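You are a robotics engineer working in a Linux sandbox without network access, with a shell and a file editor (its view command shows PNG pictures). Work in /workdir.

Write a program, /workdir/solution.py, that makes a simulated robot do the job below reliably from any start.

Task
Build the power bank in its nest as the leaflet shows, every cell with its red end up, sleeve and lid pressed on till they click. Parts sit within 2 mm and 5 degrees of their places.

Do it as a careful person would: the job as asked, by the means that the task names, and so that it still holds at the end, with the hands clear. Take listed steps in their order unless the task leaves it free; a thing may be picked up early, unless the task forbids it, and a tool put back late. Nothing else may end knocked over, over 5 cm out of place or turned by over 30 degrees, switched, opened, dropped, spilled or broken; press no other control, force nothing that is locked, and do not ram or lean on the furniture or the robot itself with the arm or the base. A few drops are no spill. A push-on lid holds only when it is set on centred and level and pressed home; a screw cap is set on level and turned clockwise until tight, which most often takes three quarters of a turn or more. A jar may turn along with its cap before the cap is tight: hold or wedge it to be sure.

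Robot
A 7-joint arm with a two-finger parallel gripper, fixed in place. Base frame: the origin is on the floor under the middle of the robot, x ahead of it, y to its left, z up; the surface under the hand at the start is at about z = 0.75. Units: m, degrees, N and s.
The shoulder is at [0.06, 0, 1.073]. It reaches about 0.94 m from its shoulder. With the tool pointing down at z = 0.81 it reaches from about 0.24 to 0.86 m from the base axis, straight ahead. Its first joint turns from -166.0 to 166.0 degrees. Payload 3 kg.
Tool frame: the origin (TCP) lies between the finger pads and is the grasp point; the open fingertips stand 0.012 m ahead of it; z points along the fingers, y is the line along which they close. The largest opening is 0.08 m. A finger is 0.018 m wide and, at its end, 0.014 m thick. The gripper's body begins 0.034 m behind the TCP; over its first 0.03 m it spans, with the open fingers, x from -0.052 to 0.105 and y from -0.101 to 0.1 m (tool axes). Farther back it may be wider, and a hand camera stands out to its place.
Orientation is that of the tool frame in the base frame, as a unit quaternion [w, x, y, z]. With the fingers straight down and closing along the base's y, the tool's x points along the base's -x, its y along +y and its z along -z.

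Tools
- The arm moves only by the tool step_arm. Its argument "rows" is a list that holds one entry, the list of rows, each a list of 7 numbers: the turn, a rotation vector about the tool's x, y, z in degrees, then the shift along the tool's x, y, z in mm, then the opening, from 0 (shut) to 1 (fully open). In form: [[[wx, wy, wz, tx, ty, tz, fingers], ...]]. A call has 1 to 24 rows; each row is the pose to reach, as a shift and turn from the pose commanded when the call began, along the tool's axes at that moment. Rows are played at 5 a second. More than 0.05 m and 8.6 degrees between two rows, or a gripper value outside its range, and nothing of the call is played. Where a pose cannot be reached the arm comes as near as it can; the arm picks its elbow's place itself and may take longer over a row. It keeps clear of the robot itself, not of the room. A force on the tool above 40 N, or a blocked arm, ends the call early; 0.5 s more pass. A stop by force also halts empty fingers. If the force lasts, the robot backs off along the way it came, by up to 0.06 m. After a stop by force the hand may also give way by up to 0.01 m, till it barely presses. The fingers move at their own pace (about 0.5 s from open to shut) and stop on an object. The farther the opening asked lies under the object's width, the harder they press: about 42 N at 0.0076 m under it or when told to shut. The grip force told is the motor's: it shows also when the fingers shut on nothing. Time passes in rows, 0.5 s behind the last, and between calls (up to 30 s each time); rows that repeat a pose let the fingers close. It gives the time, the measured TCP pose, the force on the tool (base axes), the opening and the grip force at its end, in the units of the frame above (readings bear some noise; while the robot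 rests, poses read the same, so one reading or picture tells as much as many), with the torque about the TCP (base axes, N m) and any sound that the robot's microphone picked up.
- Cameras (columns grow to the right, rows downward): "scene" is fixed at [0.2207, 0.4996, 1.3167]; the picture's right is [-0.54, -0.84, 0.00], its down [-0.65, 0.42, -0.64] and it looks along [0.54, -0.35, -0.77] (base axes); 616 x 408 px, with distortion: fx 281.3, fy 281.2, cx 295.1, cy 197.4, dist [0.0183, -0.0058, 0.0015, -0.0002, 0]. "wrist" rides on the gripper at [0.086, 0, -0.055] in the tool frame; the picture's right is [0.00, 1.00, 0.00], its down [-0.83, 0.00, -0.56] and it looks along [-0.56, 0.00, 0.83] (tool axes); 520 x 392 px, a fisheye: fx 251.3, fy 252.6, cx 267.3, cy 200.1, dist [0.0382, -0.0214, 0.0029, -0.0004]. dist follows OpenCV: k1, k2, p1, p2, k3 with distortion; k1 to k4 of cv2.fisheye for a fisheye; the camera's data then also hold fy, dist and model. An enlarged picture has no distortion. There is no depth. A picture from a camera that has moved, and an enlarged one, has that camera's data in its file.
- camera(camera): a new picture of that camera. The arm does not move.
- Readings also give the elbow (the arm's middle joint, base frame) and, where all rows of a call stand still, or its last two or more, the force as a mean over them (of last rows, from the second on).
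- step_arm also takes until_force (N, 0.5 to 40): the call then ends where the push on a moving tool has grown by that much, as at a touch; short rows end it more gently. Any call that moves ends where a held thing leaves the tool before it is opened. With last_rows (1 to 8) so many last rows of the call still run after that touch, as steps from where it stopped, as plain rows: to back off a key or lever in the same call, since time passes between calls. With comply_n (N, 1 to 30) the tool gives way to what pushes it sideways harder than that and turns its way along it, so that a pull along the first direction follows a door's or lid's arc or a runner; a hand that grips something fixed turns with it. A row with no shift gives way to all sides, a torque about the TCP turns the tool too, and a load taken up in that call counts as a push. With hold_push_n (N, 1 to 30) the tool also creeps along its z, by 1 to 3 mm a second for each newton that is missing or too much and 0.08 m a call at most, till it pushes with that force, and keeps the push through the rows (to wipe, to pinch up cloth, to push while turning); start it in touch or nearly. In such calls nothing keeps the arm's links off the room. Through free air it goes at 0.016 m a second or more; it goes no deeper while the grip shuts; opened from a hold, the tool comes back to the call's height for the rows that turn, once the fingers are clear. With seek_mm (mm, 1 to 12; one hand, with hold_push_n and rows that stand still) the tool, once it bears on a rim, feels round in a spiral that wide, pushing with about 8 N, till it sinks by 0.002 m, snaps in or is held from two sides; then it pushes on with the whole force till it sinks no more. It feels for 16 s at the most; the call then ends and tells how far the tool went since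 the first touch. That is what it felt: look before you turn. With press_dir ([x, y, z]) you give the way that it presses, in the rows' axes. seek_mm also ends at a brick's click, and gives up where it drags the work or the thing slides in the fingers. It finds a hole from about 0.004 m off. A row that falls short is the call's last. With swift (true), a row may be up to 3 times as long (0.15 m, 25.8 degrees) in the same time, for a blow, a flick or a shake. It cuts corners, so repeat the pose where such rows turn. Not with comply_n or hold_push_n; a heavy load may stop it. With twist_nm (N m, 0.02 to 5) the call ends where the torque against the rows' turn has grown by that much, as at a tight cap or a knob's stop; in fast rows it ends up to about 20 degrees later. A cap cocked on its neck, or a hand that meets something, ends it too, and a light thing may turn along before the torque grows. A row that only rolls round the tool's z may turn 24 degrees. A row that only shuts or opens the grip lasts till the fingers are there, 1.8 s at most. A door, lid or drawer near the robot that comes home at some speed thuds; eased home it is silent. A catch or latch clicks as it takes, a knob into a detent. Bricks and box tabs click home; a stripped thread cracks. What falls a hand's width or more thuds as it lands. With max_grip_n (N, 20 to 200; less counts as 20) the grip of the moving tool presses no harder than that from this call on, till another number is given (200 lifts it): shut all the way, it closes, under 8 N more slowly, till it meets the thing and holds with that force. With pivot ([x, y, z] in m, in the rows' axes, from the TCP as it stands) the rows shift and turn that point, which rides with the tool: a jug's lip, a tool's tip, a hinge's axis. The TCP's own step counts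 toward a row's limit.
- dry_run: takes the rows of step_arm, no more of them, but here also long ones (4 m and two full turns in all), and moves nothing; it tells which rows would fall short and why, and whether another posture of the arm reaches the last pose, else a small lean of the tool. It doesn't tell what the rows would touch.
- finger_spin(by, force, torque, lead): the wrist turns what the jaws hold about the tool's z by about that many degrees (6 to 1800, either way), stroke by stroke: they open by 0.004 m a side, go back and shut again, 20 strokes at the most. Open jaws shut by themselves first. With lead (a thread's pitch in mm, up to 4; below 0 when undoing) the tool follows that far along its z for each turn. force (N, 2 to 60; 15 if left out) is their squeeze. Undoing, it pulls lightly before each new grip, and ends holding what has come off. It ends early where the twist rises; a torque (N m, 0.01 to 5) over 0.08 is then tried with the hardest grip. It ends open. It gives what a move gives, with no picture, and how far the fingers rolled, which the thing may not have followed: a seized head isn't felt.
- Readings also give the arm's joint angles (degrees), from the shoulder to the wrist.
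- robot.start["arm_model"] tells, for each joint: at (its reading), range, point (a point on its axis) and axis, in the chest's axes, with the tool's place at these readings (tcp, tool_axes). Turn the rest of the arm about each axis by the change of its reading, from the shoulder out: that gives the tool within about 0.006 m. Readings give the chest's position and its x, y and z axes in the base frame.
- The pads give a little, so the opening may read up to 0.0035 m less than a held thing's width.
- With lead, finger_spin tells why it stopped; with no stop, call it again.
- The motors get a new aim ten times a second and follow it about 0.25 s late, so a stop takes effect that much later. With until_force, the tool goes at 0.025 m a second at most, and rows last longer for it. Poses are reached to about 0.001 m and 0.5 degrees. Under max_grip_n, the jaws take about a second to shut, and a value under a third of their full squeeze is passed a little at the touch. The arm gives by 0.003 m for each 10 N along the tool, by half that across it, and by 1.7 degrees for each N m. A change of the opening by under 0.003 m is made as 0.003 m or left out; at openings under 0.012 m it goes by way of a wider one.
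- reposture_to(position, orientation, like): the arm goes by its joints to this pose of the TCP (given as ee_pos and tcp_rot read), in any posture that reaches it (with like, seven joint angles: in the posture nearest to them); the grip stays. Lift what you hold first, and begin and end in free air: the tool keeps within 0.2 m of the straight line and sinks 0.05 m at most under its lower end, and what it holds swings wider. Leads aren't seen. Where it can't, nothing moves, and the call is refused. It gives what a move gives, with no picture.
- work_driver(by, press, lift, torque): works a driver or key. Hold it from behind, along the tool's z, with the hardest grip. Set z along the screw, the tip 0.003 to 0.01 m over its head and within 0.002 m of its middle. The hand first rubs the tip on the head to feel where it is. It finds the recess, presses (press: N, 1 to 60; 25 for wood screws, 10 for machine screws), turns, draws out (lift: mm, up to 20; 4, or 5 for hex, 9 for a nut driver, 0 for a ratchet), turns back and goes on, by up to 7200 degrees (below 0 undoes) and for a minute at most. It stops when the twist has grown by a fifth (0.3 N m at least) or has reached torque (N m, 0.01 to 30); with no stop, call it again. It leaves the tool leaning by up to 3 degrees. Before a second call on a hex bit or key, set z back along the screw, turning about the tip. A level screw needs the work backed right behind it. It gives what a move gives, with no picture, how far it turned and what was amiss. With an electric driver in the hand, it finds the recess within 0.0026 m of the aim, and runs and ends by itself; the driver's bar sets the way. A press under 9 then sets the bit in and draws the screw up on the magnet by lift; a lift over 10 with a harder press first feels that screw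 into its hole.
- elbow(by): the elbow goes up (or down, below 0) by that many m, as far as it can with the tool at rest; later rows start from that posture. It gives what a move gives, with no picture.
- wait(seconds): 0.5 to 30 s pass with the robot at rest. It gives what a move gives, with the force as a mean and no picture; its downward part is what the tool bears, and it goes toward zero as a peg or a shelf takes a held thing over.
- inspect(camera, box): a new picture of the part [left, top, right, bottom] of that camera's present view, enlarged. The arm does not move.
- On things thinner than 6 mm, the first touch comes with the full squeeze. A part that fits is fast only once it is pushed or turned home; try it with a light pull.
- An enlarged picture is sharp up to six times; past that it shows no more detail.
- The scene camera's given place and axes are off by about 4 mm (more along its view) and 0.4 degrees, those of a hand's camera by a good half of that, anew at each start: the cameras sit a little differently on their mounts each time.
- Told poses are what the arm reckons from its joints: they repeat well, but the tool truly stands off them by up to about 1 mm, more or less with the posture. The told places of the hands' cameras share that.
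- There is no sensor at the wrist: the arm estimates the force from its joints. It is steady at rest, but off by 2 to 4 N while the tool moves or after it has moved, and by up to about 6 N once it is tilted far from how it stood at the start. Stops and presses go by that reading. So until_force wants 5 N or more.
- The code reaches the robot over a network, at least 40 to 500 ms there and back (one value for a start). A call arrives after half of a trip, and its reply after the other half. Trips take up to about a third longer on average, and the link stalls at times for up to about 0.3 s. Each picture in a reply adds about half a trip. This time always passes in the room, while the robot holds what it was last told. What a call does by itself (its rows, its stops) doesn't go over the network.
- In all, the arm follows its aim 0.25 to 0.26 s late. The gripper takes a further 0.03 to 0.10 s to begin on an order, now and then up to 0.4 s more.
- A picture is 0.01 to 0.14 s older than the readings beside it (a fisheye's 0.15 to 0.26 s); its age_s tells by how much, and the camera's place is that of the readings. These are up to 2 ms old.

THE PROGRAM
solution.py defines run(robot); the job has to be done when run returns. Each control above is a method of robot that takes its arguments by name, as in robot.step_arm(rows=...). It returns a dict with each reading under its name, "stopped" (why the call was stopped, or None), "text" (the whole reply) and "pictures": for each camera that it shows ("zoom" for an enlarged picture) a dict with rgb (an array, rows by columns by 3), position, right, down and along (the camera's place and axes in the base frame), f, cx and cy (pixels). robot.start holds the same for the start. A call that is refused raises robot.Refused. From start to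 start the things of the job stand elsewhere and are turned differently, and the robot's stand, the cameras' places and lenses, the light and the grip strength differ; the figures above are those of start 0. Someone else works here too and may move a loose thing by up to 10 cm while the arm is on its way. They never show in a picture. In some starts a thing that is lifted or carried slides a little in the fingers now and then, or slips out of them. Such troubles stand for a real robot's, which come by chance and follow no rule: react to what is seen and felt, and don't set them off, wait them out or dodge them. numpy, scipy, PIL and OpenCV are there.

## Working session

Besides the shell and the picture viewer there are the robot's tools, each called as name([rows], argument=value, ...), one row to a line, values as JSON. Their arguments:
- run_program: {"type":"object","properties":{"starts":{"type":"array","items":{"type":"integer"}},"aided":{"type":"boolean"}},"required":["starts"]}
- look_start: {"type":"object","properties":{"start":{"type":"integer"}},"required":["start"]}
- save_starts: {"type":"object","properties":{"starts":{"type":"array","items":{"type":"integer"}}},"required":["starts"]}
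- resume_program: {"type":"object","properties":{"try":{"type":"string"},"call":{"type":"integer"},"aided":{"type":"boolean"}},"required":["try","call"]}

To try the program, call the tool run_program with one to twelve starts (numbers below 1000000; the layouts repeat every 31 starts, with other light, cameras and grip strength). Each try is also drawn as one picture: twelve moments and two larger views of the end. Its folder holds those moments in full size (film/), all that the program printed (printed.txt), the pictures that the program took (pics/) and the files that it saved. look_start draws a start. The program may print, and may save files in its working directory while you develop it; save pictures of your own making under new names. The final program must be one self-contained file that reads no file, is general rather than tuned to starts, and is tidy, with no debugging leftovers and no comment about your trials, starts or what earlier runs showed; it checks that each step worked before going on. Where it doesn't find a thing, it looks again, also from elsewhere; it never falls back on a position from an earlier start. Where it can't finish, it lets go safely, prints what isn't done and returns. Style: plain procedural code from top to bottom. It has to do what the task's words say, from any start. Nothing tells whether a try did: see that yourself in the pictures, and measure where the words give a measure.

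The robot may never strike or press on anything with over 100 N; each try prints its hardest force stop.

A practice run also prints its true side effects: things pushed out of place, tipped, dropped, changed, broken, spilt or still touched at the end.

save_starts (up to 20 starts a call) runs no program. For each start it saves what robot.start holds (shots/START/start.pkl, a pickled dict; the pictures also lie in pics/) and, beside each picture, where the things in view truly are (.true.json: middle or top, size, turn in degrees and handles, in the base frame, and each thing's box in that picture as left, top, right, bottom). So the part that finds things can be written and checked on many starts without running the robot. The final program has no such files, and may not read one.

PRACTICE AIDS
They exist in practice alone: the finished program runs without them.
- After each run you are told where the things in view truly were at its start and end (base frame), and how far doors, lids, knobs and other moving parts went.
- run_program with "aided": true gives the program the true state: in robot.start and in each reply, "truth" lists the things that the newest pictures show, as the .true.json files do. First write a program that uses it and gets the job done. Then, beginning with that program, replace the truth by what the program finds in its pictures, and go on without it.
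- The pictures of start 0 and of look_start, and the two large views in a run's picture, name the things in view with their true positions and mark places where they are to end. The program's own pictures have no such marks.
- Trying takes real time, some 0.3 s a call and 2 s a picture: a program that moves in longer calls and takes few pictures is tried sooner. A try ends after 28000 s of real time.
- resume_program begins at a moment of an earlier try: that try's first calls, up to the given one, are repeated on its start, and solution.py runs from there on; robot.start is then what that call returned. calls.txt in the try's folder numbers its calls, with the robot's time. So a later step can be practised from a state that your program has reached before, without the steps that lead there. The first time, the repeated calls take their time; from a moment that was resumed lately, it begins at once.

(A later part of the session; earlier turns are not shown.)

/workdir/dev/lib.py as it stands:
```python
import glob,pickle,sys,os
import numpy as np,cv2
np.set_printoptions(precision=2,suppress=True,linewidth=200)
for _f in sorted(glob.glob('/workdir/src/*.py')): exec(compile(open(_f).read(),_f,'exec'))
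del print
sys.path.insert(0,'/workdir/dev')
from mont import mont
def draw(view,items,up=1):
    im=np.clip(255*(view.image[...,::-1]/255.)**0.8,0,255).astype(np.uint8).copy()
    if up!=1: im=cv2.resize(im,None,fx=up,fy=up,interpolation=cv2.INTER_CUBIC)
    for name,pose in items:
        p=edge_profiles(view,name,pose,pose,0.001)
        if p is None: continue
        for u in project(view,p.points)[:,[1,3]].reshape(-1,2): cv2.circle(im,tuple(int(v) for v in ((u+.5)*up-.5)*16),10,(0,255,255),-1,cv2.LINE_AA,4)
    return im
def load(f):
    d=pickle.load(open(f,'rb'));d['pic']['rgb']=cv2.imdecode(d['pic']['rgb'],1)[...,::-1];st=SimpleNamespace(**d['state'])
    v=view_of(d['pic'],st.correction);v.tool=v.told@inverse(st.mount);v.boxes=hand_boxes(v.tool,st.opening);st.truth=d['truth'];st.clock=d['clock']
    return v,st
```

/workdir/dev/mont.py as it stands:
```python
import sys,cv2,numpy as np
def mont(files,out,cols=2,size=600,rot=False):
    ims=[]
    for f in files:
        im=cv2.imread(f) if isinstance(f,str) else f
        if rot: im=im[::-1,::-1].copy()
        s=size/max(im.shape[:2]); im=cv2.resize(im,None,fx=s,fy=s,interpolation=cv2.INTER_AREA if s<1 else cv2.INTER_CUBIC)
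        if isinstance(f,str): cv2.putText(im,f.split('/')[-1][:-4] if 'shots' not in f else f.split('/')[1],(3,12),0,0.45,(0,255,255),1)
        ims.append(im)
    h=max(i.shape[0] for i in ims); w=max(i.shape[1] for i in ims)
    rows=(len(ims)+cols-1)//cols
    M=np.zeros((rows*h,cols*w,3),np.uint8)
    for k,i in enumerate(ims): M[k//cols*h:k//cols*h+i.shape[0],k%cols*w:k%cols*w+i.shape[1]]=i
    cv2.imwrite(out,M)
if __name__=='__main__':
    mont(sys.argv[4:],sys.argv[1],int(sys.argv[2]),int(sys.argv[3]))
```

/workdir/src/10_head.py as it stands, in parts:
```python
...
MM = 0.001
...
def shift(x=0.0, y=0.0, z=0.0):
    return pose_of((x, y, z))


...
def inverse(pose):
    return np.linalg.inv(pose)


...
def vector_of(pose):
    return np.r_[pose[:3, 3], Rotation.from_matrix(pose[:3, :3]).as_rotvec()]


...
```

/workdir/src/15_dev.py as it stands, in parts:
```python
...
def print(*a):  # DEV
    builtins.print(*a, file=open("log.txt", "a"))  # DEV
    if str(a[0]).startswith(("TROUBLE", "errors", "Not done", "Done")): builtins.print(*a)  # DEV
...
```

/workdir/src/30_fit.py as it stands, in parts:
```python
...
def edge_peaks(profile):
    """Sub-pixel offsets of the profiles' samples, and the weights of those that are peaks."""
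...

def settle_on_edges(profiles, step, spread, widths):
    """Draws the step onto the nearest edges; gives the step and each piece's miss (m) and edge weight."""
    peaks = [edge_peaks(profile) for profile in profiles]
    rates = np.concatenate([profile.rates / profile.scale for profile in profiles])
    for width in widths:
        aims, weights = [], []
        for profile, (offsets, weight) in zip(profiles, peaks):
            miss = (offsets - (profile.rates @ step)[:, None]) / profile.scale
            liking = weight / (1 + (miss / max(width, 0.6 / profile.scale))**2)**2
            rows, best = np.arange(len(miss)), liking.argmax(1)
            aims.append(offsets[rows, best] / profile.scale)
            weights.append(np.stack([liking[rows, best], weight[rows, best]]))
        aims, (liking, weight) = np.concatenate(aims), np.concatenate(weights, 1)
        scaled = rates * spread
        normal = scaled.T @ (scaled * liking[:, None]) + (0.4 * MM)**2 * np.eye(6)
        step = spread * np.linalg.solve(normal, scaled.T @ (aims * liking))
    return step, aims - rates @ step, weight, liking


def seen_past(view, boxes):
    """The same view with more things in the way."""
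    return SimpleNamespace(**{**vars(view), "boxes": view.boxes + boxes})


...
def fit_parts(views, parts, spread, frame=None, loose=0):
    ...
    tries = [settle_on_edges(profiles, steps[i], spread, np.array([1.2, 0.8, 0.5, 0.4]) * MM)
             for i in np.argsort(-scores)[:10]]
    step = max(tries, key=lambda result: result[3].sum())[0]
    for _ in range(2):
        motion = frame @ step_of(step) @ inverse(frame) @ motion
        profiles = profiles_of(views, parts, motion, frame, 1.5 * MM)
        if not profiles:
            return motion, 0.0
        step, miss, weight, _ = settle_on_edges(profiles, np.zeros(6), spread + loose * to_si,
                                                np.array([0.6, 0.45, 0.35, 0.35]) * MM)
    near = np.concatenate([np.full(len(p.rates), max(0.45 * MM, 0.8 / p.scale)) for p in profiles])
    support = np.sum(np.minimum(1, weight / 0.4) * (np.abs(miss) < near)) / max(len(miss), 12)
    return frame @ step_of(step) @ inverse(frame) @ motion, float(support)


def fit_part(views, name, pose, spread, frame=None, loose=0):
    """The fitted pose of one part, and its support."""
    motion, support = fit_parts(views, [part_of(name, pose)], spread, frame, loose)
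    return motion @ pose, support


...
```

```bash
cd /workdir && ls runs && ls runs/008* | head -20 && cat runs/008*/printed.txt | tail -80 | cut -c1-220
```

```text
003_start0
004_start0
005_start0
006_start0
007_start0
008_start0
009_start33
009_start36
009_start37
009_start38
009_start56
009_start59
c0033.5.pkl
c0066.3.pkl
c0142.5.pkl
c0224.2.pkl
c0297.0.pkl
c0375.4.pkl
c0451.8.pkl
c0530.4.pkl
c0609.4.pkl
c0646.1.pkl
c0669.5.pkl
c0710.5.pkl
c0858.3.pkl
calls.txt
film
film.png
moves.txt
pics
printed.txt
solution.py
insert board release 0.0 left 1.1 touched False [-0.5, 0.5, 3.5] [-0.215 -0.152]
  view 72 t=710.5
  fit arm error [0.6655, 0.3354, 0.7498] d [ 0.1  0.1 -0.5] [0. 0. 0.] s 0.96
  fit seated board [0.663, 0.3346, 0.8308] d [-2.4 -0.5  0.1] [-0.2 -1.6  0.4] s 0.96
===== sleeve 710.5
move sleeve False 1.1 0.0 75 [ 0.055 -0.169  0.026]
  view 73 t=720.0
  fit sleeve [0.5789, 0.1699, 0.7773] d [ 0.3 -0.6  1.3] [-0.   0.   0.6] s 0.96
  view 74 t=735.9
  fit held sleeve [0.036, 0.0002, 0.0194] d [-0.2  0.3  0.8] [ 0.2 -0.3  0.3] s 0.91
move sleeve False 0.7 0 75 [ 0.02 -0.16  0.  ]
  view 75 t=753.9
  fit sleeve [0.7211, 0.1671, 0.7773] d [0.7 0.8 0.5] [0.  0.  0.3] s 0.94
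  view 76 t=773.8
  fit held sleeve [0.0338, -0.0001, 0.0559] d [-0.3  0.3 -0.2] [-0.2 -0.1 -0. ] s 0.96
move sleeve True 0.3 0.0 53 [-0.    -0.     0.018]
  view 77 t=790.6
  fit sleeve [0.6868, 0.1762, 0.7483] d [ 1.3  0.9 -2. ] [ 0.   0.  -0.5] s 0.79
  view 78 t=805.9
  fit held sleeve [0.0009, -0.0001, 0.0684] d [ 1.2  0.  -0.5] [0.  1.1 0.3] s 0.88
  view 79 t=810.4
  fit held sleeve [0.0011, -0.0001, 0.0684] d [ 0.2 -0.   0. ] [-0.   0.1 -0. ] s 0.93
  view 80 t=811.9
  fit arm error [0.6656, 0.3351, 0.7506] d [ 0.1 -0.2  0.3] [ 0.  0. -0.] s 0.86
insert sleeve release 0.0 left -0.3 touched False [-1.2, 2.3, 2.8] [-0.467  0.546]
  view 81 t=833.0
  fit arm error [0.6656, 0.3351, 0.7506] d [ 0.1 -0.1  0.3] [0. 0. 0.] s 0.99
  fit seated sleeve [0.6659, 0.3347, 0.7695] d [ 0.5 -0.5  1.2] [-1.3 -0.4  1. ] s 0.92
press 0.5 0.2 
press 2.9 -0.1 
press 4.8 -0.2 
press 6.7 -0.3 
press 8.4 -0.6 
press 10.0 -0.7 
press 13.6 -0.9 
press 15.5 -1.0 
press 16.6 -1.0 
press 18.8 -1.0 
press 20.2 -1.1 
SOUND 851.9 {'heard': 'snap'}
press 23.0 -2.1 
press 25.9 -2.2 
press 27.0 -2.2 
clicked False
  view 82 t=858.3
  fit arm error [0.6656, 0.3351, 0.7503] d [ 0.2 -0.2 -0. ] [0. 0. 0.] s 0.92
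  fit seated sleeve [0.6653, 0.3343, 0.7683] d [-0.1 -0.8 -0. ] [-1.4 -0.4  1. ] s 0.94
===== lid 858.3
move lid True 2.2 0.0 53 [-0.    -0.001  0.085]
  view 83 t=864.7
  fit lid [0.5009, 0.1365, 0.7507] d [0.9 0.5 1.2] [0.  0.  0.2] s 1.00
  view 84 t=880.1
  fit held lid [-0.0006, -0.0002, 0.0176] d [-0.5  0.1 -0.1] [-0.1 -0.  -0. ] s 0.90
  view 85 t=883.8
  fit held lid [-0.0008, -0.0002, 0.0177] d [-0.2 -0.   0.1] [0. 0. 0.] s 0.91
  view 86 t=885.3
  fit arm error [0.6654, 0.3352, 0.7507] d [-0.1 -0.1  0.4] [0.  0.  0.1] s 0.99
insert lid release 0.5 left 4.1 touched False [-1.7, -0.1, 4.3] [-0.189 -0.312]
  view 87 t=900.9
  fit arm error [0.6654, 0.3351, 0.7504] d [-0.  -0.2  0.1] [0.  0.  0.2] s 0.94
  fit seated lid [0.665, 0.3343, 0.8369] d [-0.3 -0.   1.6] [-0.   0.2  0.1] s 0.95
press 0.7 -0.5 
press 3.1 -0.6 
press 4.8 -0.6 
press 6.3 -0.6 
press 8.0 -0.7 
press 9.6 -0.7 
press 12.8 -0.8 
press 15.0 -0.8 
SOUND 916.7 {'heard': 'snap'}
press 15.1 -1.8 
press 18.5 -1.8 
press 20.0 -1.8 
press 21.8 -1.8 
press 23.5 -1.9 
press 26.7 -1.9 
clicked False
  view 88 t=926.3
  fit arm error [0.6655, 0.3349, 0.7504] d [ 0.1 -0.3  0.1] [0. 0. 0.] s 0.99
  fit seated lid [0.6649, 0.3345, 0.8358] d [-0.4  0.2  0.5] [-0.1  0.2  0.1] s 1.00
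```

```bash
cd /workdir && tail -75 runs/008*/moves.txt | cut -c1-200; cat dev/mock2.txt
```

```text
802.4 move [0.6863, 0.1764, 0.9075] err [-0.5  0.2  0.2] F [1.3, -0.7, -2.1] open 0.0523 q [ 15  28   0 104   0  48 -29]  
804.8 swing [0.6648, 0.2899, 0.9289] err [-0.2 -0.2  0.5] F [0.6, 1.6, -0.5] open 0.0523 q [ 24  30   1  98  -1  52 -63]  
808.2 move [0.6653, 0.3349, 0.9276] err [-0.2 -0.2 -0.3] F [-2.0, 1.0, -0.1] open 0.0523 q [ 27  33   3  93  -1  54 -60]  
809.3 move [0.6651, 0.3349, 0.909] err [-0.4 -0.2  0.4] F [2.1, 1.3, 0.1] open 0.0523 q [ 26  35   3  93  -1  52 -60]  
813.2 move [0.6652, 0.3346, 0.9038] err [-0.4 -0.3 -0.1] F [0.9, 1.2, -1.6] open 0.0523 q [ 26  35   3  93  -1  51 -60]  
814.3 move [0.6661, 0.3343, 0.9039] err [ 0.2 -0.9 -0.1] F [3.2, 1.0, 0.1] open 0.0523 q [ 26  35   3  93  -1  52 -60]  
815.4 move [0.6656, 0.3359, 0.9036] err [ 0.1  0.2 -0.4] F [1.2, 0.4, 0.5] open 0.0523 q [ 27  35   3  93  -1  51 -60]  
816.4 move [0.6649, 0.3345, 0.9051] err [-0.6 -0.5  0.8] F [-1.0, 2.0, -0.1] open 0.0523 q [ 26  35   3  93  -1  51 -60]  
817.5 move [0.6655, 0.3352, 0.9033] err [-0.5 -0.1 -0. ] F [0.9, -0.1, -0.1] open 0.0523 q [ 26  35   3  93  -1  51 -60]  
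820.3 move [0.6659, 0.335, 0.8918] err [-0.1 -0.3  0.5] F [1.9, 1.1, -0.5] open 0.0523 q [ 26  36   3  93  -1  50 -60]  
825.6 move [0.6661, 0.3353, 0.8465] err [ 0.1 -0.  11.6] F [-0.4, 0.0, 0.6] open 0.0523 q [ 26  41   3  93  -1  46 -60]  
827.7 move [0.6664, 0.3354, 0.8367] err [0.4 0.1 1.8] F [-1.2, 2.3, 2.8] open 0.0523 q [ 26  42   3  93  -1  45 -60]  
829.1 move [0.6662, 0.3354, 0.8349] err [ 0.2  0.1 -0. ] F [-0.2, 0.6, 0.5] open 0.0582 q [ 26  42   3  93  -1  45 -60]  
830.8 move [0.6662, 0.3351, 0.8551] err [0.1 0.1 0.2] F [0.0, -0.3, -2.1] open 0.0582 q [ 26  40   3  93  -1  47 -60]  
831.8 move [0.6657, 0.334, 0.8853] err [-0.5 -0.6  0.4] F [2.5, 1.4, 1.4] open 0.0582 q [ 26  37   3  93  -1  50 -60]  
834.8 move [0.6657, 0.334, 0.8849] err [-0.5 -0.6 -0. ] F [1.9, 1.6, 0.5] open 0.0343 q [ 26  37   3  93  -1  50 -60]  
835.7 swing [0.6658, 0.3362, 0.8734] err [ 0.5 -0.4 -0.1] F [-0.9, 0.2, -1.0] open 0.0343 q [ 30  38   0  93  -1  49 -60]  
837.0 move [0.666, 0.3362, 0.8592] err [ 0.7 -0.4 -0.3] F [1.1, 2.0, 0.2] open 0.0343 q [ 30  40   0  92  -2  48 -60]  
840.2 move [0.666, 0.3363, 0.8537] err [ 0.7 -0.3  8.2] F [0.2, 0.7, 0.7] open 0.0343 q [ 30  40   0  92  -2  48 -60] stopped in row 12: the force on the tool changed by as much as was ask 
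841.2 move [0.6661, 0.3364, 0.8534] err [0.1 0.1 1. ] F [-0.1, 0.3, 3.1] open 0.0343 q [ 30  40   0  92  -2  48 -60]  
842.3 move [0.666, 0.3361, 0.8533] err [ 0.  -0.2  2.2] F [0.4, 1.3, 5.0] open 0.0343 q [ 30  40   0  92  -2  48 -60]  
843.4 move [0.6664, 0.3364, 0.8532] err [0.4 0.1 3.4] F [-0.2, -0.1, 6.9] open 0.0343 q [ 30  41   0  92  -2  48 -60]  
844.4 move [0.6663, 0.3365, 0.8529] err [0.3 0.2 4.4] F [0.1, 0.5, 8.6] open 0.0343 q [ 30  40   0  92  -2  48 -60]  
845.5 move [0.6665, 0.3365, 0.8528] err [0.5 0.2 5.6] F [-0.3, 0.4, 10.2] open 0.0343 q [ 30  41   0  92  -1  48 -60]  
846.6 move [0.6666, 0.3368, 0.8526] err [0.6 0.5 6.7] F [-1.4, -0.3, 13.8] open 0.0343 q [ 30  41   0  92  -1  48 -60]  
847.6 move [0.6668, 0.337, 0.8525] err [0.8 0.7 7.9] F [-2.4, -0.7, 15.7] open 0.0343 q [ 30  41   0  92  -1  48 -60]  
848.7 move [0.6667, 0.3368, 0.8525] err [0.7 0.5 9.2] F [-1.4, 0.0, 16.8] open 0.0343 q [ 29  41   0  92  -1  48 -60]  
849.8 move [0.6668, 0.3368, 0.8525] err [ 0.8  0.5 10.5] F [-3.4, 0.5, 19.0] open 0.0343 q [ 29  41   0  92  -1  48 -60]  
850.8 move [0.6668, 0.3368, 0.8524] err [ 0.8  0.5 11.7] F [-3.4, 0.7, 20.4] open 0.0343 q [ 29  41   0  92  -1  48 -60]  
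851.9 move [0.6665, 0.3366, 0.8514] err [ 0.5  0.3 12. ] F [-4.5, -0.3, 23.2] open 0.0343 q [ 29  41   0  92  -1  48 -60]  {'heard': 'snap'}
852.9 move [0.6666, 0.3368, 0.8513] err [ 0.6  0.5 13.2] F [-5.9, -1.4, 26.1] open 0.0343 q [ 29  41   0  92  -1  48 -60]  
854.0 move [0.6665, 0.3368, 0.8513] err [ 0.5  0.5 14.5] F [-5.0, -0.2, 27.2] open 0.0343 q [ 29  41   0  92  -1  48 -60]  
855.1 move [0.6665, 0.3368, 0.8512] err [ 0.5  0.5 15.7] F [-5.5, -0.4, 28.8] open 0.0343 q [ 29  41   0  92  -1  48 -60]  
857.2 move [0.6649, 0.3358, 0.8978] err [-0.4 -0.8 -0.7] F [2.8, 0.0, 0.7] open 0.0343 q [ 29  36   0  92  -2  52 -60]  
860.5 move [0.665, 0.3359, 0.8978] err [-0.3 -0.7 -0.7] F [2.9, 0.1, 0.8] open 0.0623 q [ 29  36   0  92  -2  52 -60]  
863.6 swing [0.4998, 0.1356, 0.8221] err [-0.2 -0.4 -0.1] F [0.8, 1.7, 0.2] open 0.0623 q [ -16   17   29  144  -22   22 -148]  
866.4 move [0.501, 0.136, 0.7965] err [ 0.1 -0.5  0.1] F [0.7, 0.4, 0.3] open 0.0623 q [ -12   22   25  143  -27   20 -144]  
867.5 move [0.5012, 0.136, 0.7922] err [ 0.3 -0.5 -0.2] F [1.6, 1.2, -1.0] open 0.0623 q [ -12   22   24  142  -28   19 -144]  
870.4 move [0.501, 0.1361, 0.7684] err [ 0.1 -0.4 -0. ] F [0.2, 1.5, 0.2] open 0.0623 q [  -9   26   20  141  -32   17 -141]  
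871.5 move [0.501, 0.1361, 0.7685] err [ 0.1 -0.4  0.1] F [0.2, 1.5, 0.3] open 0.0623 q [  -9   26   20  141  -32   17 -141]  
872.9 move [0.501, 0.1361, 0.7684] err [ 0.1 -0.4 -0. ] F [0.2, 1.4, 0.4] open 0.0517 q [  -9   26   20  141  -32   17 -141]  
874.6 move [0.5007, 0.1359, 0.7988] err [-0.2 -0.6  0.4] F [1.0, 0.4, -0.6] open 0.0517 q [ -13   21   26  143  -27   20 -145]  
876.1 move [0.5009, 0.1364, 0.8383] err [-0.  -0.1 -0.1] F [1.1, 1.3, -0.3] open 0.0517 q [ -18   14   33  144  -19   25 -151]  
879.0 swing [0.6652, 0.2891, 0.8774] err [-0.2 -0.2  0.2] F [-0.6, 1.9, -1.4] open 0.0517 q [ 25  34   1  99  -1  47 -64]  
881.8 move [0.6656, 0.3333, 0.8769] err [ 0.5 -0.4 -0.1] F [1.7, 1.2, 0.3] open 0.0517 q [ 27  38   2  93  -2  49 -61]  
882.7 move [0.6656, 0.3334, 0.8718] err [ 0.5 -0.3 -0. ] F [0.7, 1.3, -0.6] open 0.0517 q [ 27  38   2  93  -2  49 -61]  
886.6 move [0.6655, 0.3337, 0.8674] err [ 0.5  0.2 -0. ] F [-0.9, 2.6, 0.0] open 0.0517 q [ 27  39   2  93  -2  48 -61]  
887.7 move [0.6648, 0.3325, 0.8677] err [ 0.2 -0.8  0.3] F [0.9, 0.8, -0.3] open 0.0517 q [ 27  38   2  93  -2  48 -61]  
888.8 move [0.6648, 0.3338, 0.8675] err [ 0.  -0.3  0.3] F [0.9, 1.5, 1.1] open 0.0517 q [ 27  38   2  94  -1  48 -61]  
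889.8 move [0.6655, 0.3335, 0.8673] err [ 0.6 -0.3  0.2] F [0.7, 0.6, -0.9] open 0.0517 q [ 27  39   2  93  -2  48 -61]  
890.9 move [0.6648, 0.334, 0.8675] err [0.2 0.2 0.3] F [0.3, 1.5, 0.7] open 0.0517 q [ 28  39   2  93  -2  48 -61]  
894.0 move [0.6651, 0.3339, 0.8583] err [0.5 0.1 3.1] F [-0.9, -0.3, 2.9] open 0.0517 q [ 27  40   2  93  -2  48 -61]  
895.0 move [0.6647, 0.3337, 0.8575] err [ 0.1 -0.1  3.8] F [-1.7, -0.1, 4.3] open 0.0517 q [ 27  40   2  93  -2  47 -61]  
896.7 move [0.6646, 0.3336, 0.857] err [ 0.  -0.2  3.3] F [1.0, -0.9, -2.3] open 0.0577 q [ 27  40   2  93  -2  47 -61]  
898.3 move [0.6645, 0.3337, 0.8736] err [-0.  -0.1 -0.1] F [0.7, 0.9, -0.4] open 0.0577 q [ 27  38   2  93  -2  49 -61]  
899.6 move [0.6646, 0.3334, 0.9039] err [ 0.1 -0.4  0.2] F [1.5, 2.5, -0.2] open 0.0577 q [ 27  35   2  93  -2  52 -61]  
902.7 move [0.6646, 0.3335, 0.9037] err [ 0.1 -0.3  0. ] F [0.8, 2.3, 0.2] open 0.0337 q [ 27  35   2  93  -2  52 -61]  
903.9 swing [0.6657, 0.3341, 0.8798] err [ 0.6 -0.2 -0.1] F [0.0, 1.5, -0.6] open 0.0337 q [ 29  38   0  93   0  50 -62]  
904.9 move [0.6653, 0.3342, 0.8659] err [ 0.2 -0.1 -0. ] F [0.3, -0.2, 0.6] open 0.0337 q [ 29  39   0  93   0  48 -62]  
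908.2 move [0.6658, 0.3347, 0.8594] err [0.7 0.4 7.5] F [1.0, 0.9, 1.3] open 0.0337 q [ 29  40   0  93   0  48 -62] stopped in row 13: the force on the tool changed by as much as was ask 
909.2 move [0.6657, 0.3345, 0.8593] err [-0.1 -0.2  1.2] F [-0.3, 0.4, 3.7] open 0.0337 q [ 29  40   0  93   0  48 -62]  
910.3 move [0.6661, 0.3347, 0.8593] err [0.3 0.  2.5] F [-0.7, 0.3, 5.4] open 0.0337 q [ 29  40   0  93   0  48 -62]  
911.4 move [0.666, 0.3346, 0.8593] err [ 0.2 -0.1  3.8] F [-0.4, 1.1, 6.9] open 0.0337 q [ 29  40   0  93   0  48 -62]  
912.4 move [0.6661, 0.3345, 0.8592] err [ 0.3 -0.2  5. ] F [-0.7, 1.0, 8.6] open 0.0337 q [ 29  40   0  93   0  48 -62]  
913.5 move [0.6662, 0.3345, 0.8592] err [ 0.4 -0.2  6.3] F [-1.2, 0.8, 10.2] open 0.0337 q [ 29  40   0  93   0  48 -62]  
914.5 move [0.6662, 0.3347, 0.8591] err [0.4 0.  7.5] F [-0.8, -0.1, 13.4] open 0.0337 q [ 29  40   0  93   0  47 -62]  
915.6 move [0.6663, 0.3349, 0.8591] err [0.5 0.2 8.8] F [-3.4, -0.3, 15.6] open 0.0337 q [ 29  40   0  93   0  48 -62]  
916.7 move [0.666, 0.3346, 0.8581] err [ 0.2 -0.1  9.1] F [-2.7, -1.6, 15.7] open 0.0339 q [ 29  40   0  93   0  48 -62]  {'heard': 'snap'}
917.8 move [0.6663, 0.3347, 0.8581] err [ 0.5  0.  10.4] F [-3.4, -1.9, 19.1] open 0.0339 q [ 29  40   0  92   0  48 -62]  
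918.8 move [0.6663, 0.3348, 0.8581] err [ 0.5  0.1 11.7] F [-2.5, -2.7, 20.6] open 0.0339 q [ 29  40   0  92   0  48 -62]  
919.9 move [0.6665, 0.3349, 0.8581] err [ 0.7  0.2 13. ] F [-4.9, -2.7, 22.4] open 0.0339 q [ 29  40   0  92   0  48 -62]  
921.0 move [0.6665, 0.335, 0.858] err [ 0.7  0.3 14.2] F [-4.2, -3.6, 24.1] open 0.0339 q [ 29  40   0  92   0  48 -62]  
922.0 move [0.6665, 0.335, 0.858] err [ 0.7  0.3 15.5] F [-5.2, -2.1, 27.3] open 0.0339 q [ 29  40   0  92   0  48 -62]  
923.1 move [0.6663, 0.3352, 0.8579] err [ 0.5  0.5 16.7] F [-6.0, -4.6, 29.1] open 0.0339 q [ 29  40   0  92   0  48 -62]  
925.2 move [0.6644, 0.3335, 0.9042] err [-0.7 -0.8 -0.7] F [0.3, 0.2, -0.4] open 0.0337 q [ 28  35   0  93   0  52 -62]  
16 44s pla>12^4 spa>0^3 cel cel>0^12 cel cel>6^9 cel cel>12^19 cel cel>11^19 cel cel>12^19 cel cel>12^19 cap>0^9 boa>0^9 sle sle>0^11 lid>1^11
17 48s pla>12^4 spa>0^7 cel cel>0^12 cel cel>6^9 cel cel>12^15 cel cel>12^19 cel cel>12^19 cel>12^19 cap>0^9 boa>0^9 sle sle>0^11 lid>1^11
18 45s pla>12^4 spa~2>0^3 cel cel>0^12 cel cel>8^15 cel cel>12^9 cel cel>8^19 cel cel>12^9 cel cel>8^19 cap>0^9 boa>0^9 sle sle>0^11 lid>1^11
19 43s pla>12^4 spa~1>0^3 cel cel>0^12 cel cel>6^9 cel cel>12^19 cel cel>11^19 cel cel>12^19 cel cel>12^19 cap>0^9 boa~1>0^9 sle sle>0^11 lid>0^11
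20 45s pla>12^7 spa~2>0^7 cel cel>0^12 cel cel>6^9 cel cel>6^9 cel cel>12^9 cel cel>12^19 cel cel>11^19 cap~2>0^9 boa>0^9 sle~2 sle sle>0^11 lid>1^11
21 51s pla>12^4 spa>0^5 cel cel>0^12 cel cel>0^9 cel cel>12^15 cel cel>12^15 cel cel>12^15 cel>12^15 cap>0^9 boa>0^9 sle sle sle>0^11 lid~1>0^11
26 44s pla>12^4 spa~1>0^3 cel cel>0^12 cel cel>0^9 cel cel>12^9 cel cel>11^15 cel~2 cel>12^9 cel cel>11^15 cap~1>0^9 boa>0^9 sle sle>0^11 lid>1^11
27 84s pla>12^4 spa>0^3 cel cel>0^12 cel cel>0^15 cel cel>11^9 cel cel>5^15 cel cel>11^9 cel cel>5^15 cap>0^9 boa~3 boa>0^9 sle sle sle>0^11 lid>1^11
29 70s pla>12^4 spa>0^3 cel cel>0^12 cel cel>6^9 cel cel>12^19 cel cel>11^19 cel cel>12^19 cel>12^19 cap>0^9 boa>0^9 sle sle sle>0^11 lid>1^11
30 71s pla>12^4 spa~4 spa>0^7 cel cel>0^15 cel cel>12^15 cel cel>12^19 cel cel>12^19 cel cel>12^19 cel~1 cel>12^19 cap>0^9 boa~2>0^9 sle sle sle>0^11 lid>1^11
```

```bash
cd /workdir && python3 - <<'EOF'
import re
p='src/30_fit.py'; s=open(p).read()
old=s[s.index("def settle_on_edges"):s.index("def seen_past")]
new='''def settle_on_edges(profiles, step, spread, widths, expected=np.zeros(6), noise=0.4 * MM):
    """Draws the step onto the nearest edges, against a pull toward the expected step.
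    Gives the step and, for each piece, its miss (m), its edge's weight and how well it fits."""
    peaks = [edge_peaks(profile) for profile in profiles]
    rates = np.concatenate([profile.rates / profile.scale for profile in profiles])
    for width in widths:
        aims, weights = [], []
        for profile, (offsets, weight) in zip(profiles, peaks):
            miss = (offsets - (profile.rates @ step)[:, None]) / profile.scale
            liking = weight / (1 + (miss / max(width, 0.6 / profile.scale))**2)**2
            rows, best = np.arange(len(miss)), liking.argmax(1)
            aims.append(offsets[rows, best] / profile.scale)
            weights.append(np.stack([liking[rows, best], weight[rows, best]]))
        aims, (liking, weight) = np.concatenate(aims), np.concatenate(weights, 1)
        scaled = rates * spread
        normal = scaled.T @ (scaled * liking[:, None]) + noise**2 * np.eye(6)
        step = expected + spread * np.linalg.solve(normal, scaled.T @ ((aims - rates @ expected) * liking))
    return step, aims - rates @ step, weight, liking


'''
s=s.replace(old,new)
s=s.replace('''        step, miss, weight, _ = settle_on_edges(profiles, np.zeros(6), spread + loose * to_si,
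                                                np.array([0.6, 0.45, 0.35, 0.35]) * MM)
''','''        step, miss, weight, _ = settle_on_edges(profiles, np.zeros(6), spread + loose * to_si,
                                                np.array([0.6, 0.45, 0.35, 0.35]) * MM,
                                                vector_of(inverse(frame) @ inverse(motion) @ frame), 0.9 * MM)
''')
open(p,'w').write(s)
EOF
cat > dev/t9.py <<'EOF'
# replay held fits of a run with several spreads
from lib import *
run=glob.glob(f'/workdir/runs/{sys.argv[1]}*')[0]
prev=None
for f in sorted(glob.glob(run+'/v*.pkl')):
    v,st=load(f)
    if not st.held: prev=None; continue
    if prev is None: prev=st.held.pose
    out=f'{f[-7:-4]} {st.held.name:6}'
    for spread in ([0.8,0.5,0.8,0.4,0.7,0.5],[3,0.7,3,0.6,4,0.7]):
        pose,sup=fit_part([v],st.held.name,v.tool@prev,spread,v.tool@shift(z=6*MM))
        d=vector_of(shift(z=-6*MM)@inverse(v.tool)@pose@inverse(prev)@shift(z=6*MM))
        out+=f' | {d[:3]*1e3} {np.degrees(d[3:])} {sup:.2f}'
    print(out)
EOF
cd dev && python3 t9.py 008 | tr -s ' '
```

```text
008 plate | [-0.372 -0.113 -0.459] [ 0.021 -0.019 0.001] 0.98 | [-0.408 -0.125 -0.469] [ 0.029 -0.032 0.009] 0.98
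009 plate | [-0.226 -0.152 -0.465] [ 0.038 0.022 -0.03 ] 0.98 | [-0.04 -0.171 -0.656] [ 0.069 0.144 -0.048] 0.98
010 plate | [-0.219 -0.156 -0.469] [ 0.036 0.012 -0.021] 0.98 | [-0.015 -0.177 -0.676] [ 0.061 0.144 -0.041] 0.98
013 spacer | [-0.875 -0.227 -0.339] [ 0.019 0.134 -0.022] 0.93 | [-0.994 -0.242 -0.283] [ 0.023 0.17 -0.032] 0.91
015 spacer | [-0.008 -0.17 -0.165] [0.009 0.08 0.017] 0.93 | [ 0.028 -0.176 -0.195] [0.016 0.118 0.029] 0.93
016 spacer | [-0.047 -0.153 -0.151] [0.013 0.131 0.009] 0.90 | [-0.009 -0.159 -0.186] [0.022 0.197 0.019] 0.92
017 spacer | [-0.032 -0.154 -0.159] [0.018 0.124 0.009] 0.88 | [ 0.014 -0.158 -0.198] [0.034 0.191 0.021] 0.89
020 cell | [ 0.123 -0.131 0.199] [-0.015 0.001 0.029] 1.00 | [-0.024 -0.22 0.316] [-0.023 0.015 0.045] 1.00
022 cell | [-0.027 -0.063 -0.061] [ 0.018 0.008 -0.024] 0.77 | [-0.765 -0.137 -2.026] [ 0.03 0.61 -0.037] 1.00
023 cell | [-0.008 -0.115 -0.009] [ 0.036 -0.004 -0.049] 0.84 | [-0.791 -0.095 -2.002] [ 0.002 0.79 -0. ] 1.00
024 cell | [-0.251 -0.137 -0.152] [ 0.044 -0.056 -0.061] 0.70 | [-0.733 -0.086 -1.867] [ 0.022 0.782 -0.027] 0.96
027 cell | [0.176 0.016 0.313] [-0.011 0.001 0.014] 0.88 | [-0.192 0. 0.622] [-0.05 -0.002 0.046] 1.00
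029 cell | [-0.29 -0.093 -0.066] [ 0.022 -0.102 -0.028] 0.80 | [-0.368 -0.29 -1.85 ] [ 0.071 0.853 -0.091] 1.00
030 cell | [-0.265 -0.126 -0.061] [ 0.034 -0.093 -0.045] 0.64 | [-0.44 -0.268 -1.804] [ 0.075 0.805 -0.096] 0.78
031 cell | [-0.243 -0.2 -0.062] [ 0.068 -0.086 -0.094] 0.61 | [-0.287 -0.316 -1.612] [ 0.131 0.866 -0.173] 0.81
034 cell | [-0.079 -0.06 0.069] [-0.011 -0. 0.013] 0.97 | [-0.305 -0.127 0.221] [-0.005 -0.003 0.014] 1.00
036 cell | [-0.413 -0.077 -0.219] [ 0.007 -0.102 -0.006] 0.82 | [-0.516 -0.19 -1.796] [ 0.007 0.68 -0.006] 1.00
037 cell | [-0.114 -0.229 -0.028] [ 0.056 -0.043 -0.076] 0.87 | [-0.711 -0.253 -1.685] [ 0.07 0.347 -0.091] 0.98
038 cell | [-0.072 -0.099 -0.001] [ 0.034 -0.033 -0.049] 0.57 | [-0.633 -0.328 -1.344] [ 0.107 0.112 -0.136] 0.79
041 cell | [-0.196 -0.001 -0.539] [-0.024 -0.001 0.03 ] 1.00 | [ 0.543 -0.092 -1.109] [-0.021 -0.008 0.035] 0.96
043 cell | [-0.069 -0.149 -0.056] [ 0.046 -0.007 -0.062] 0.84 | [-0.799 -0.2 -1.85 ] [ 0.033 0.836 -0.039] 1.00
044 cell | [ 0.082 -0.259 0.022] [ 0.077 0.028 -0.104] 0.61 | [-0.685 -0.265 -1.905] [ 0.058 0.905 -0.071] 0.74
045 cell | [ 0.072 -0.224 -0.031] [ 0.086 0.038 -0.12 ] 0.44 | [-0.609 -0.255 -1.812] [ 0.098 0.65 -0.118] 0.66
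048 cell | [-0.234 0.056 -0.511] [-0.026 0.002 0.027] 0.95 | [ 0.669 -0.076 -1.216] [-0.014 -0.007 0.033] 0.96
050 cell | [-0.36 -0.084 -0.179] [ 0.016 -0.094 -0.021] 0.78 | [-0.645 -0.111 -1.605] [ 0.061 0.767 -0.084] 1.00
051 cell | [-0.133 -0.11 -0.021] [ 0.033 -0.053 -0.048] 0.72 | [-0.646 -0.097 -1.052] [ 0.025 -0.007 -0.031] 0.86
052 cell | [-0.222 -0.138 -0.029] [ 0.032 -0.082 -0.045] 0.59 | [-0.509 -0.114 -1.106] [ 0.01 0.274 -0.011] 0.56
055 cell | [-0.046 -0.007 -0.051] [-0.028 -0. 0.031] 0.96 | [-0.081 -0.015 -0.03 ] [-0.043 -0.007 0.043] 0.96
057 cell | [-0.167 -0.11 -0.115] [ 0.025 -0.033 -0.033] 0.71 | [-0.655 -0.08 -1.633] [ 0.021 0.408 -0.026] 1.00
058 cell | [-0.042 -0.066 -0.055] [ 0.003 -0.003 -0.001] 0.71 | [-0.988 -0.056 -1.46 ] [-0.038 0.165 0.054] 0.79
059 cell | [-0.007 0.025 0.002] [-0.001 -0.002 0.001] 0.29 | [-0.96 0.074 -1.2 ] [-0.017 0.096 0.019] 0.55
062 cap | [-0.31 -0.072 -0.029] [-0.008 0.039 0.018] 0.92 | [-0.526 -0.076 0.12 ] [-0.006 -0.048 0.051] 0.91
063 cap | [-0.288 -0.067 -0.008] [-0.004 0.019 0.01 ] 0.91 | [-0.58 -0.101 0.207] [-0.002 -0.122 0.046] 0.91
064 cap | [-0.35 -0.089 -0.012] [-0.001 0.048 0.018] 0.93 | [-0.591 -0.087 0.156] [-0.001 -0.056 0.038] 0.93
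069 board | [-0.021 -0.343 -0.295] [ 0.044 -0.005 -0.033] 0.98 | [ 0.436 -0.462 -0.647] [ 0.04 -0.09 -0.026] 1.00
070 board | [-0.038 -0.303 -0.298] [ 0.025 -0.044 -0.025] 0.96 | [ 1.028 -0.324 -1.121] [ 0.016 -0.195 -0.006] 0.96
071 board | [-0.052 -0.305 -0.307] [ 0.03 -0.041 -0.031] 0.92 | [ 1.034 -0.322 -1.139] [ 0.016 -0.205 -0.005] 0.96
074 sleeve | [-0.09 -0.095 -0.039] [-0.053 0.369 -0.007] 0.95 | [-0.087 -0.114 -0.024] [-0.099 0.433 -0.026] 0.94
076 sleeve | [-0.098 0.098 -0.451] [-0.025 0.022 0.056] 1.00 | [-0.041 0.104 -0.686] [-0.056 -0.077 0.063] 1.00
078 sleeve | [ 0.405 0.035 -0.421] [-0.021 0.644 0.072] 0.64 | [ 1.473 -0.263 -2.645] [-0.23 0.22 -0.076] 0.89
079 sleeve | [ 0.278 0.191 -0.609] [0.05 1.117 0.171] 0.67 | [ 1.553 -0.29 -2.614] [-0.217 0.319 -0.092] 0.91
080 sleeve | [ 0.278 0.216 -0.666] [0.057 1.104 0.183] 0.67 | [ 1.466 -0.256 -2.626] [-0.267 0.244 -0.05 ] 0.93
084 lid | [-0.5 0.126 -0.214] [-0. 0.012 -0.027] 1.00 | [-0.622 0.132 -0.138] [ 0. -0.041 -0.039] 1.00
085 lid | [-0.508 0.103 -0.164] [-0.011 0.02 -0.007] 1.00 | [-0.651 0.11 -0.072] [-0.018 -0.037 -0.024] 1.00
086 lid | [-0.519 0.123 -0.178] [-0.009 0.023 -0.015] 1.00 | [-0.655 0.129 -0.087] [-0.012 -0.037 -0.029] 1.00
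```

```bash
cd /workdir && grep -E "seated|insert|arm error" runs/008*/printed.txt | cut -c1-130 | head -60; grep -E "fit (cell|plate|spacer|cap|board) " runs/008*/printed.txt | cut -c1-100 | head -30
```

```text
  fit arm error [0.6653, 0.3355, 0.7509] d [-0.2  0.3  0.6] [ 0.   0.  -0.1] s 0.90
insert plate release 12.2 left 11.9 touched False [2.2, -0.2, -1.5] [ 0.094 -0.153]
  fit arm error [0.6655, 0.3354, 0.7506] d [0.1 0.1 0.3] [0. 0. 0.] s 0.92
  fit seated plate [0.6653, 0.3351, 0.7594] d [-0.1 -0.2  0.1] [-0.1  0.4  0. ] s 0.96
  fit arm error [0.6654, 0.3352, 0.751] d [-0.1  0.   0.7] [0. 0. 0.] s 0.93
insert spacer release 0.0 left 0.2 touched False [1.1, -1.6, 3.2] [-0.008 -0.206]
  fit arm error [0.6653, 0.3356, 0.7505] d [-0.1  0.4  0.2] [0. 0. 0.] s 0.94
  fit seated spacer [0.6658, 0.335, 0.7622] d [ 0.4 -0.3  1. ] [-0.4 -0.  -0.1] s 0.90
  fit arm error [0.6656, 0.3351, 0.75] d [ 0.1 -0.2 -0.3] [0.  0.  0.1] s 0.82
insert cell release 0.0 left 0.6 touched False [0.0, -2.1, 1.7] [-0.116 -0.283]
  fit arm error [0.6653, 0.3354, 0.75] d [-0.2  0.1 -0.3] [0.  0.  0.1] s 0.95
  fit seated cell [0.6766, 0.3136, 0.7619] d [-0.2  0.7  0.7] [-0.2 -0.5 -0. ] s 0.89
  fit arm error [0.6656, 0.3352, 0.7502] d [ 0.2 -0.  -0.1] [0.  0.  0.1] s 0.92
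insert cell release 7.8 left 7.0 touched False [0.4, -0.6, -1.1] [-0.588  0.1  ]
  fit arm error [0.6656, 0.3352, 0.7501] d [ 0.1 -0.1 -0.2] [0.  0.  0.1] s 0.82
  fit seated cell [0.6544, 0.3137, 0.7611] d [-0.4  0.7 -0.1] [1.2 1.1 0. ] s 1.00
  fit arm error [0.6656, 0.3348, 0.7503] d [ 0.2 -0.5 -0. ] [0. 0. 0.] s 0.83
insert cell release 13.0 left 13.3 touched False [1.8, -0.6, -1.0] [-0.05   0.042]
  fit arm error [0.6653, 0.3349, 0.7499] d [-0.2 -0.3 -0.4] [0.  0.  0.1] s 0.88
  fit seated cell [0.6771, 0.3351, 0.7612] d [ 0.3  0.1 -0. ] [1.  0.1 0. ] s 0.89
  fit arm error [0.6657, 0.335, 0.7501] d [ 0.3 -0.3 -0.2] [0. 0. 0.] s 0.93
insert cell release 9.5 left 9.9 touched False [2.4, 0.0, -0.6] [0.252 0.098]
  fit arm error [0.6655, 0.3351, 0.75] d [ 0.1 -0.2 -0.3] [0.  0.  0.1] s 0.84
  fit seated cell [0.6549, 0.3343, 0.7616] d [ 0.1 -0.7  0.4] [-1.2 -1.9  0. ] s 0.83
  fit arm error [0.6656, 0.3347, 0.7501] d [ 0.1 -0.6 -0.2] [ 0.   0.  -0.1] s 0.79
insert cell release 14.2 left 14.0 touched False [3.1, -1.2, 0.2] [0.07  0.546]
  fit arm error [0.6653, 0.3348, 0.7498] d [-0.1 -0.4 -0.5] [0. 0. 0.] s 0.90
  fit seated cell [0.6758, 0.3566, 0.7613] d [-1.1 -0.4  0.1] [0.7 0.5 0. ] s 0.89
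  fit arm error [0.6657, 0.3348, 0.7503] d [ 0.2 -0.4  0. ] [ 0.  0. -0.] s 0.81
insert cell release 12.2 left 12.6 touched False [4.5, -0.4, 0.8] [-0.017  0.554]
  fit arm error [0.6656, 0.335, 0.75] d [ 0.1 -0.2 -0.3] [0. 0. 0.] s 0.91
  fit seated cell [0.655, 0.3565, 0.7616] d [ 0.2 -0.5  0.4] [-0.7 -1.7  0. ] s 0.83
  fit arm error [0.6655, 0.3354, 0.7502] d [ 0.1  0.1 -0.1] [ 0.  0. -0.] s 0.94
insert cap release 0.0 left -2.0 touched False [0.1, -1.5, 0.7] [-0.256 -0.118]
  fit arm error [0.6656, 0.3353, 0.75] d [ 0.2  0.1 -0.3] [0. 0. 0.] s 0.97
  fit seated cap [0.6654, 0.3352, 0.8193] d [-0.4  0.2 -1.9] [ 0.  -0.  -0.4] s 1.00
  fit arm error [0.6654, 0.3352, 0.7502] d [-0.1 -0.  -0.1] [0. 0. 0.] s 0.95
insert board release 0.0 left 1.1 touched False [-0.5, 0.5, 3.5] [-0.215 -0.152]
  fit arm error [0.6655, 0.3354, 0.7498] d [ 0.1  0.1 -0.5] [0. 0. 0.] s 0.96
  fit seated board [0.663, 0.3346, 0.8308] d [-2.4 -0.5  0.1] [-0.2 -1.6  0.4] s 0.96
  fit arm error [0.6656, 0.3351, 0.7506] d [ 0.1 -0.2  0.3] [ 0.  0. -0.] s 0.86
insert sleeve release 0.0 left -0.3 touched False [-1.2, 2.3, 2.8] [-0.467  0.546]
  fit arm error [0.6656, 0.3351, 0.7506] d [ 0.1 -0.1  0.3] [0. 0. 0.] s 0.99
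  fit seated sleeve [0.6659, 0.3347, 0.7695] d [ 0.5 -0.5  1.2] [-1.3 -0.4  1. ] s 0.92
  fit arm error [0.6656, 0.3351, 0.7503] d [ 0.2 -0.2 -0. ] [0. 0. 0.] s 0.92
  fit seated sleeve [0.6653, 0.3343, 0.7683] d [-0.1 -0.8 -0. ] [-1.4 -0.4  1. ] s 0.94
  fit arm error [0.6654, 0.3352, 0.7507] d [-0.1 -0.1  0.4] [0.  0.  0.1] s 0.99
insert lid release 0.5 left 4.1 touched False [-1.7, -0.1, 4.3] [-0.189 -0.312]
  fit arm error [0.6654, 0.3351, 0.7504] d [-0.  -0.2  0.1] [0.  0.  0.2] s 0.94
  fit seated lid [0.665, 0.3343, 0.8369] d [-0.3 -0.   1.6] [-0.   0.2  0.1] s 0.95
  fit arm error [0.6655, 0.3349, 0.7504] d [ 0.1 -0.3  0.1] [0. 0. 0.] s 0.99
  fit seated lid [0.6649, 0.3345, 0.8358] d [-0.4  0.2  0.5] [-0.1  0.2  0.1] s 1.00
  fit plate [0.6402, 0.5004, 0.7611] d [0.2 0.4 0.1] [0.  0.  0.1] s 0.98
  fit spacer [0.7546, 0.5058, 0.7513] d [0.6 0.8 1.3] [ 0.   0.  -0.4] s 0.99
  fit spacer [0.6854, 0.055, 0.751] d [-0.2 -0.3  0.7] [ 0.   0.  -0.1] s 0.95
  fit cell [0.4929, 0.3751, 0.7643] d [0.4 0.1 1.3] [0.  0.  0.1] s 0.91
  fit cell [0.5429, 0.3749, 0.7621] d [ 1.  -0.2 -1.2] [-0.  -0.   0.1] s 0.95
  fit cell [0.5572, 0.4079, 0.7652] d [-0.3 -1.1  2.2] [0.  0.  0.1] s 0.91
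  fit cell [0.5429, 0.4088, 0.7622] d [ 1.  -0.4 -1.1] [ 0. -0. -0.] s 0.97
  fit cell [0.4928, 0.4432, 0.7642] d [0.3 0.2 1.2] [0.  0.  0.1] s 0.91
  fit cell [0.543, 0.3751, 0.7624] d [ 1.1 -0.1 -0.9] [ 0.  -0.  -0.1] s 1.00
  fit cell [0.5576, 0.478, 0.7627] d [ 0.1  1.  -0.3] [0.  0.  0.1] s 1.00
  fit cell [0.5428, 0.4772, 0.7623] d [ 0.9  0.1 -1. ] [-0. -0. -0.] s 0.97
  fit cell [0.5577, 0.512, 0.7625] d [ 0.2  1.  -0.5] [0.  0.  0.1] s 0.97
  fit cell [0.5424, 0.511, 0.7623] d [ 0.6 -0.2 -1. ] [-0. -0.  0.] s 0.95
  fit cell [0.493, 0.5457, 0.7637] d [0.5 0.7 0.7] [0.  0.  0.2] s 0.94
  fit cell [0.543, 0.5449, 0.7624] d [ 1.2 -0.2 -0.9] [-0.  -0.   0.1] s 0.97
  fit cap [0.7342, 0.1616, 0.7513] d [ 1.2 -0.4  1.3] [ 0.   0.  -0.4] s 1.00
  fit board [0.7921, 0.3787, 0.7506] d [1.1 0.7 1.1] [0.  0.  0.2] s 1.00
  fit board [0.8139, 0.2937, 0.7509] d [-0.1  0.7  1.4] [0.  0.  0.3] s 0.91
```

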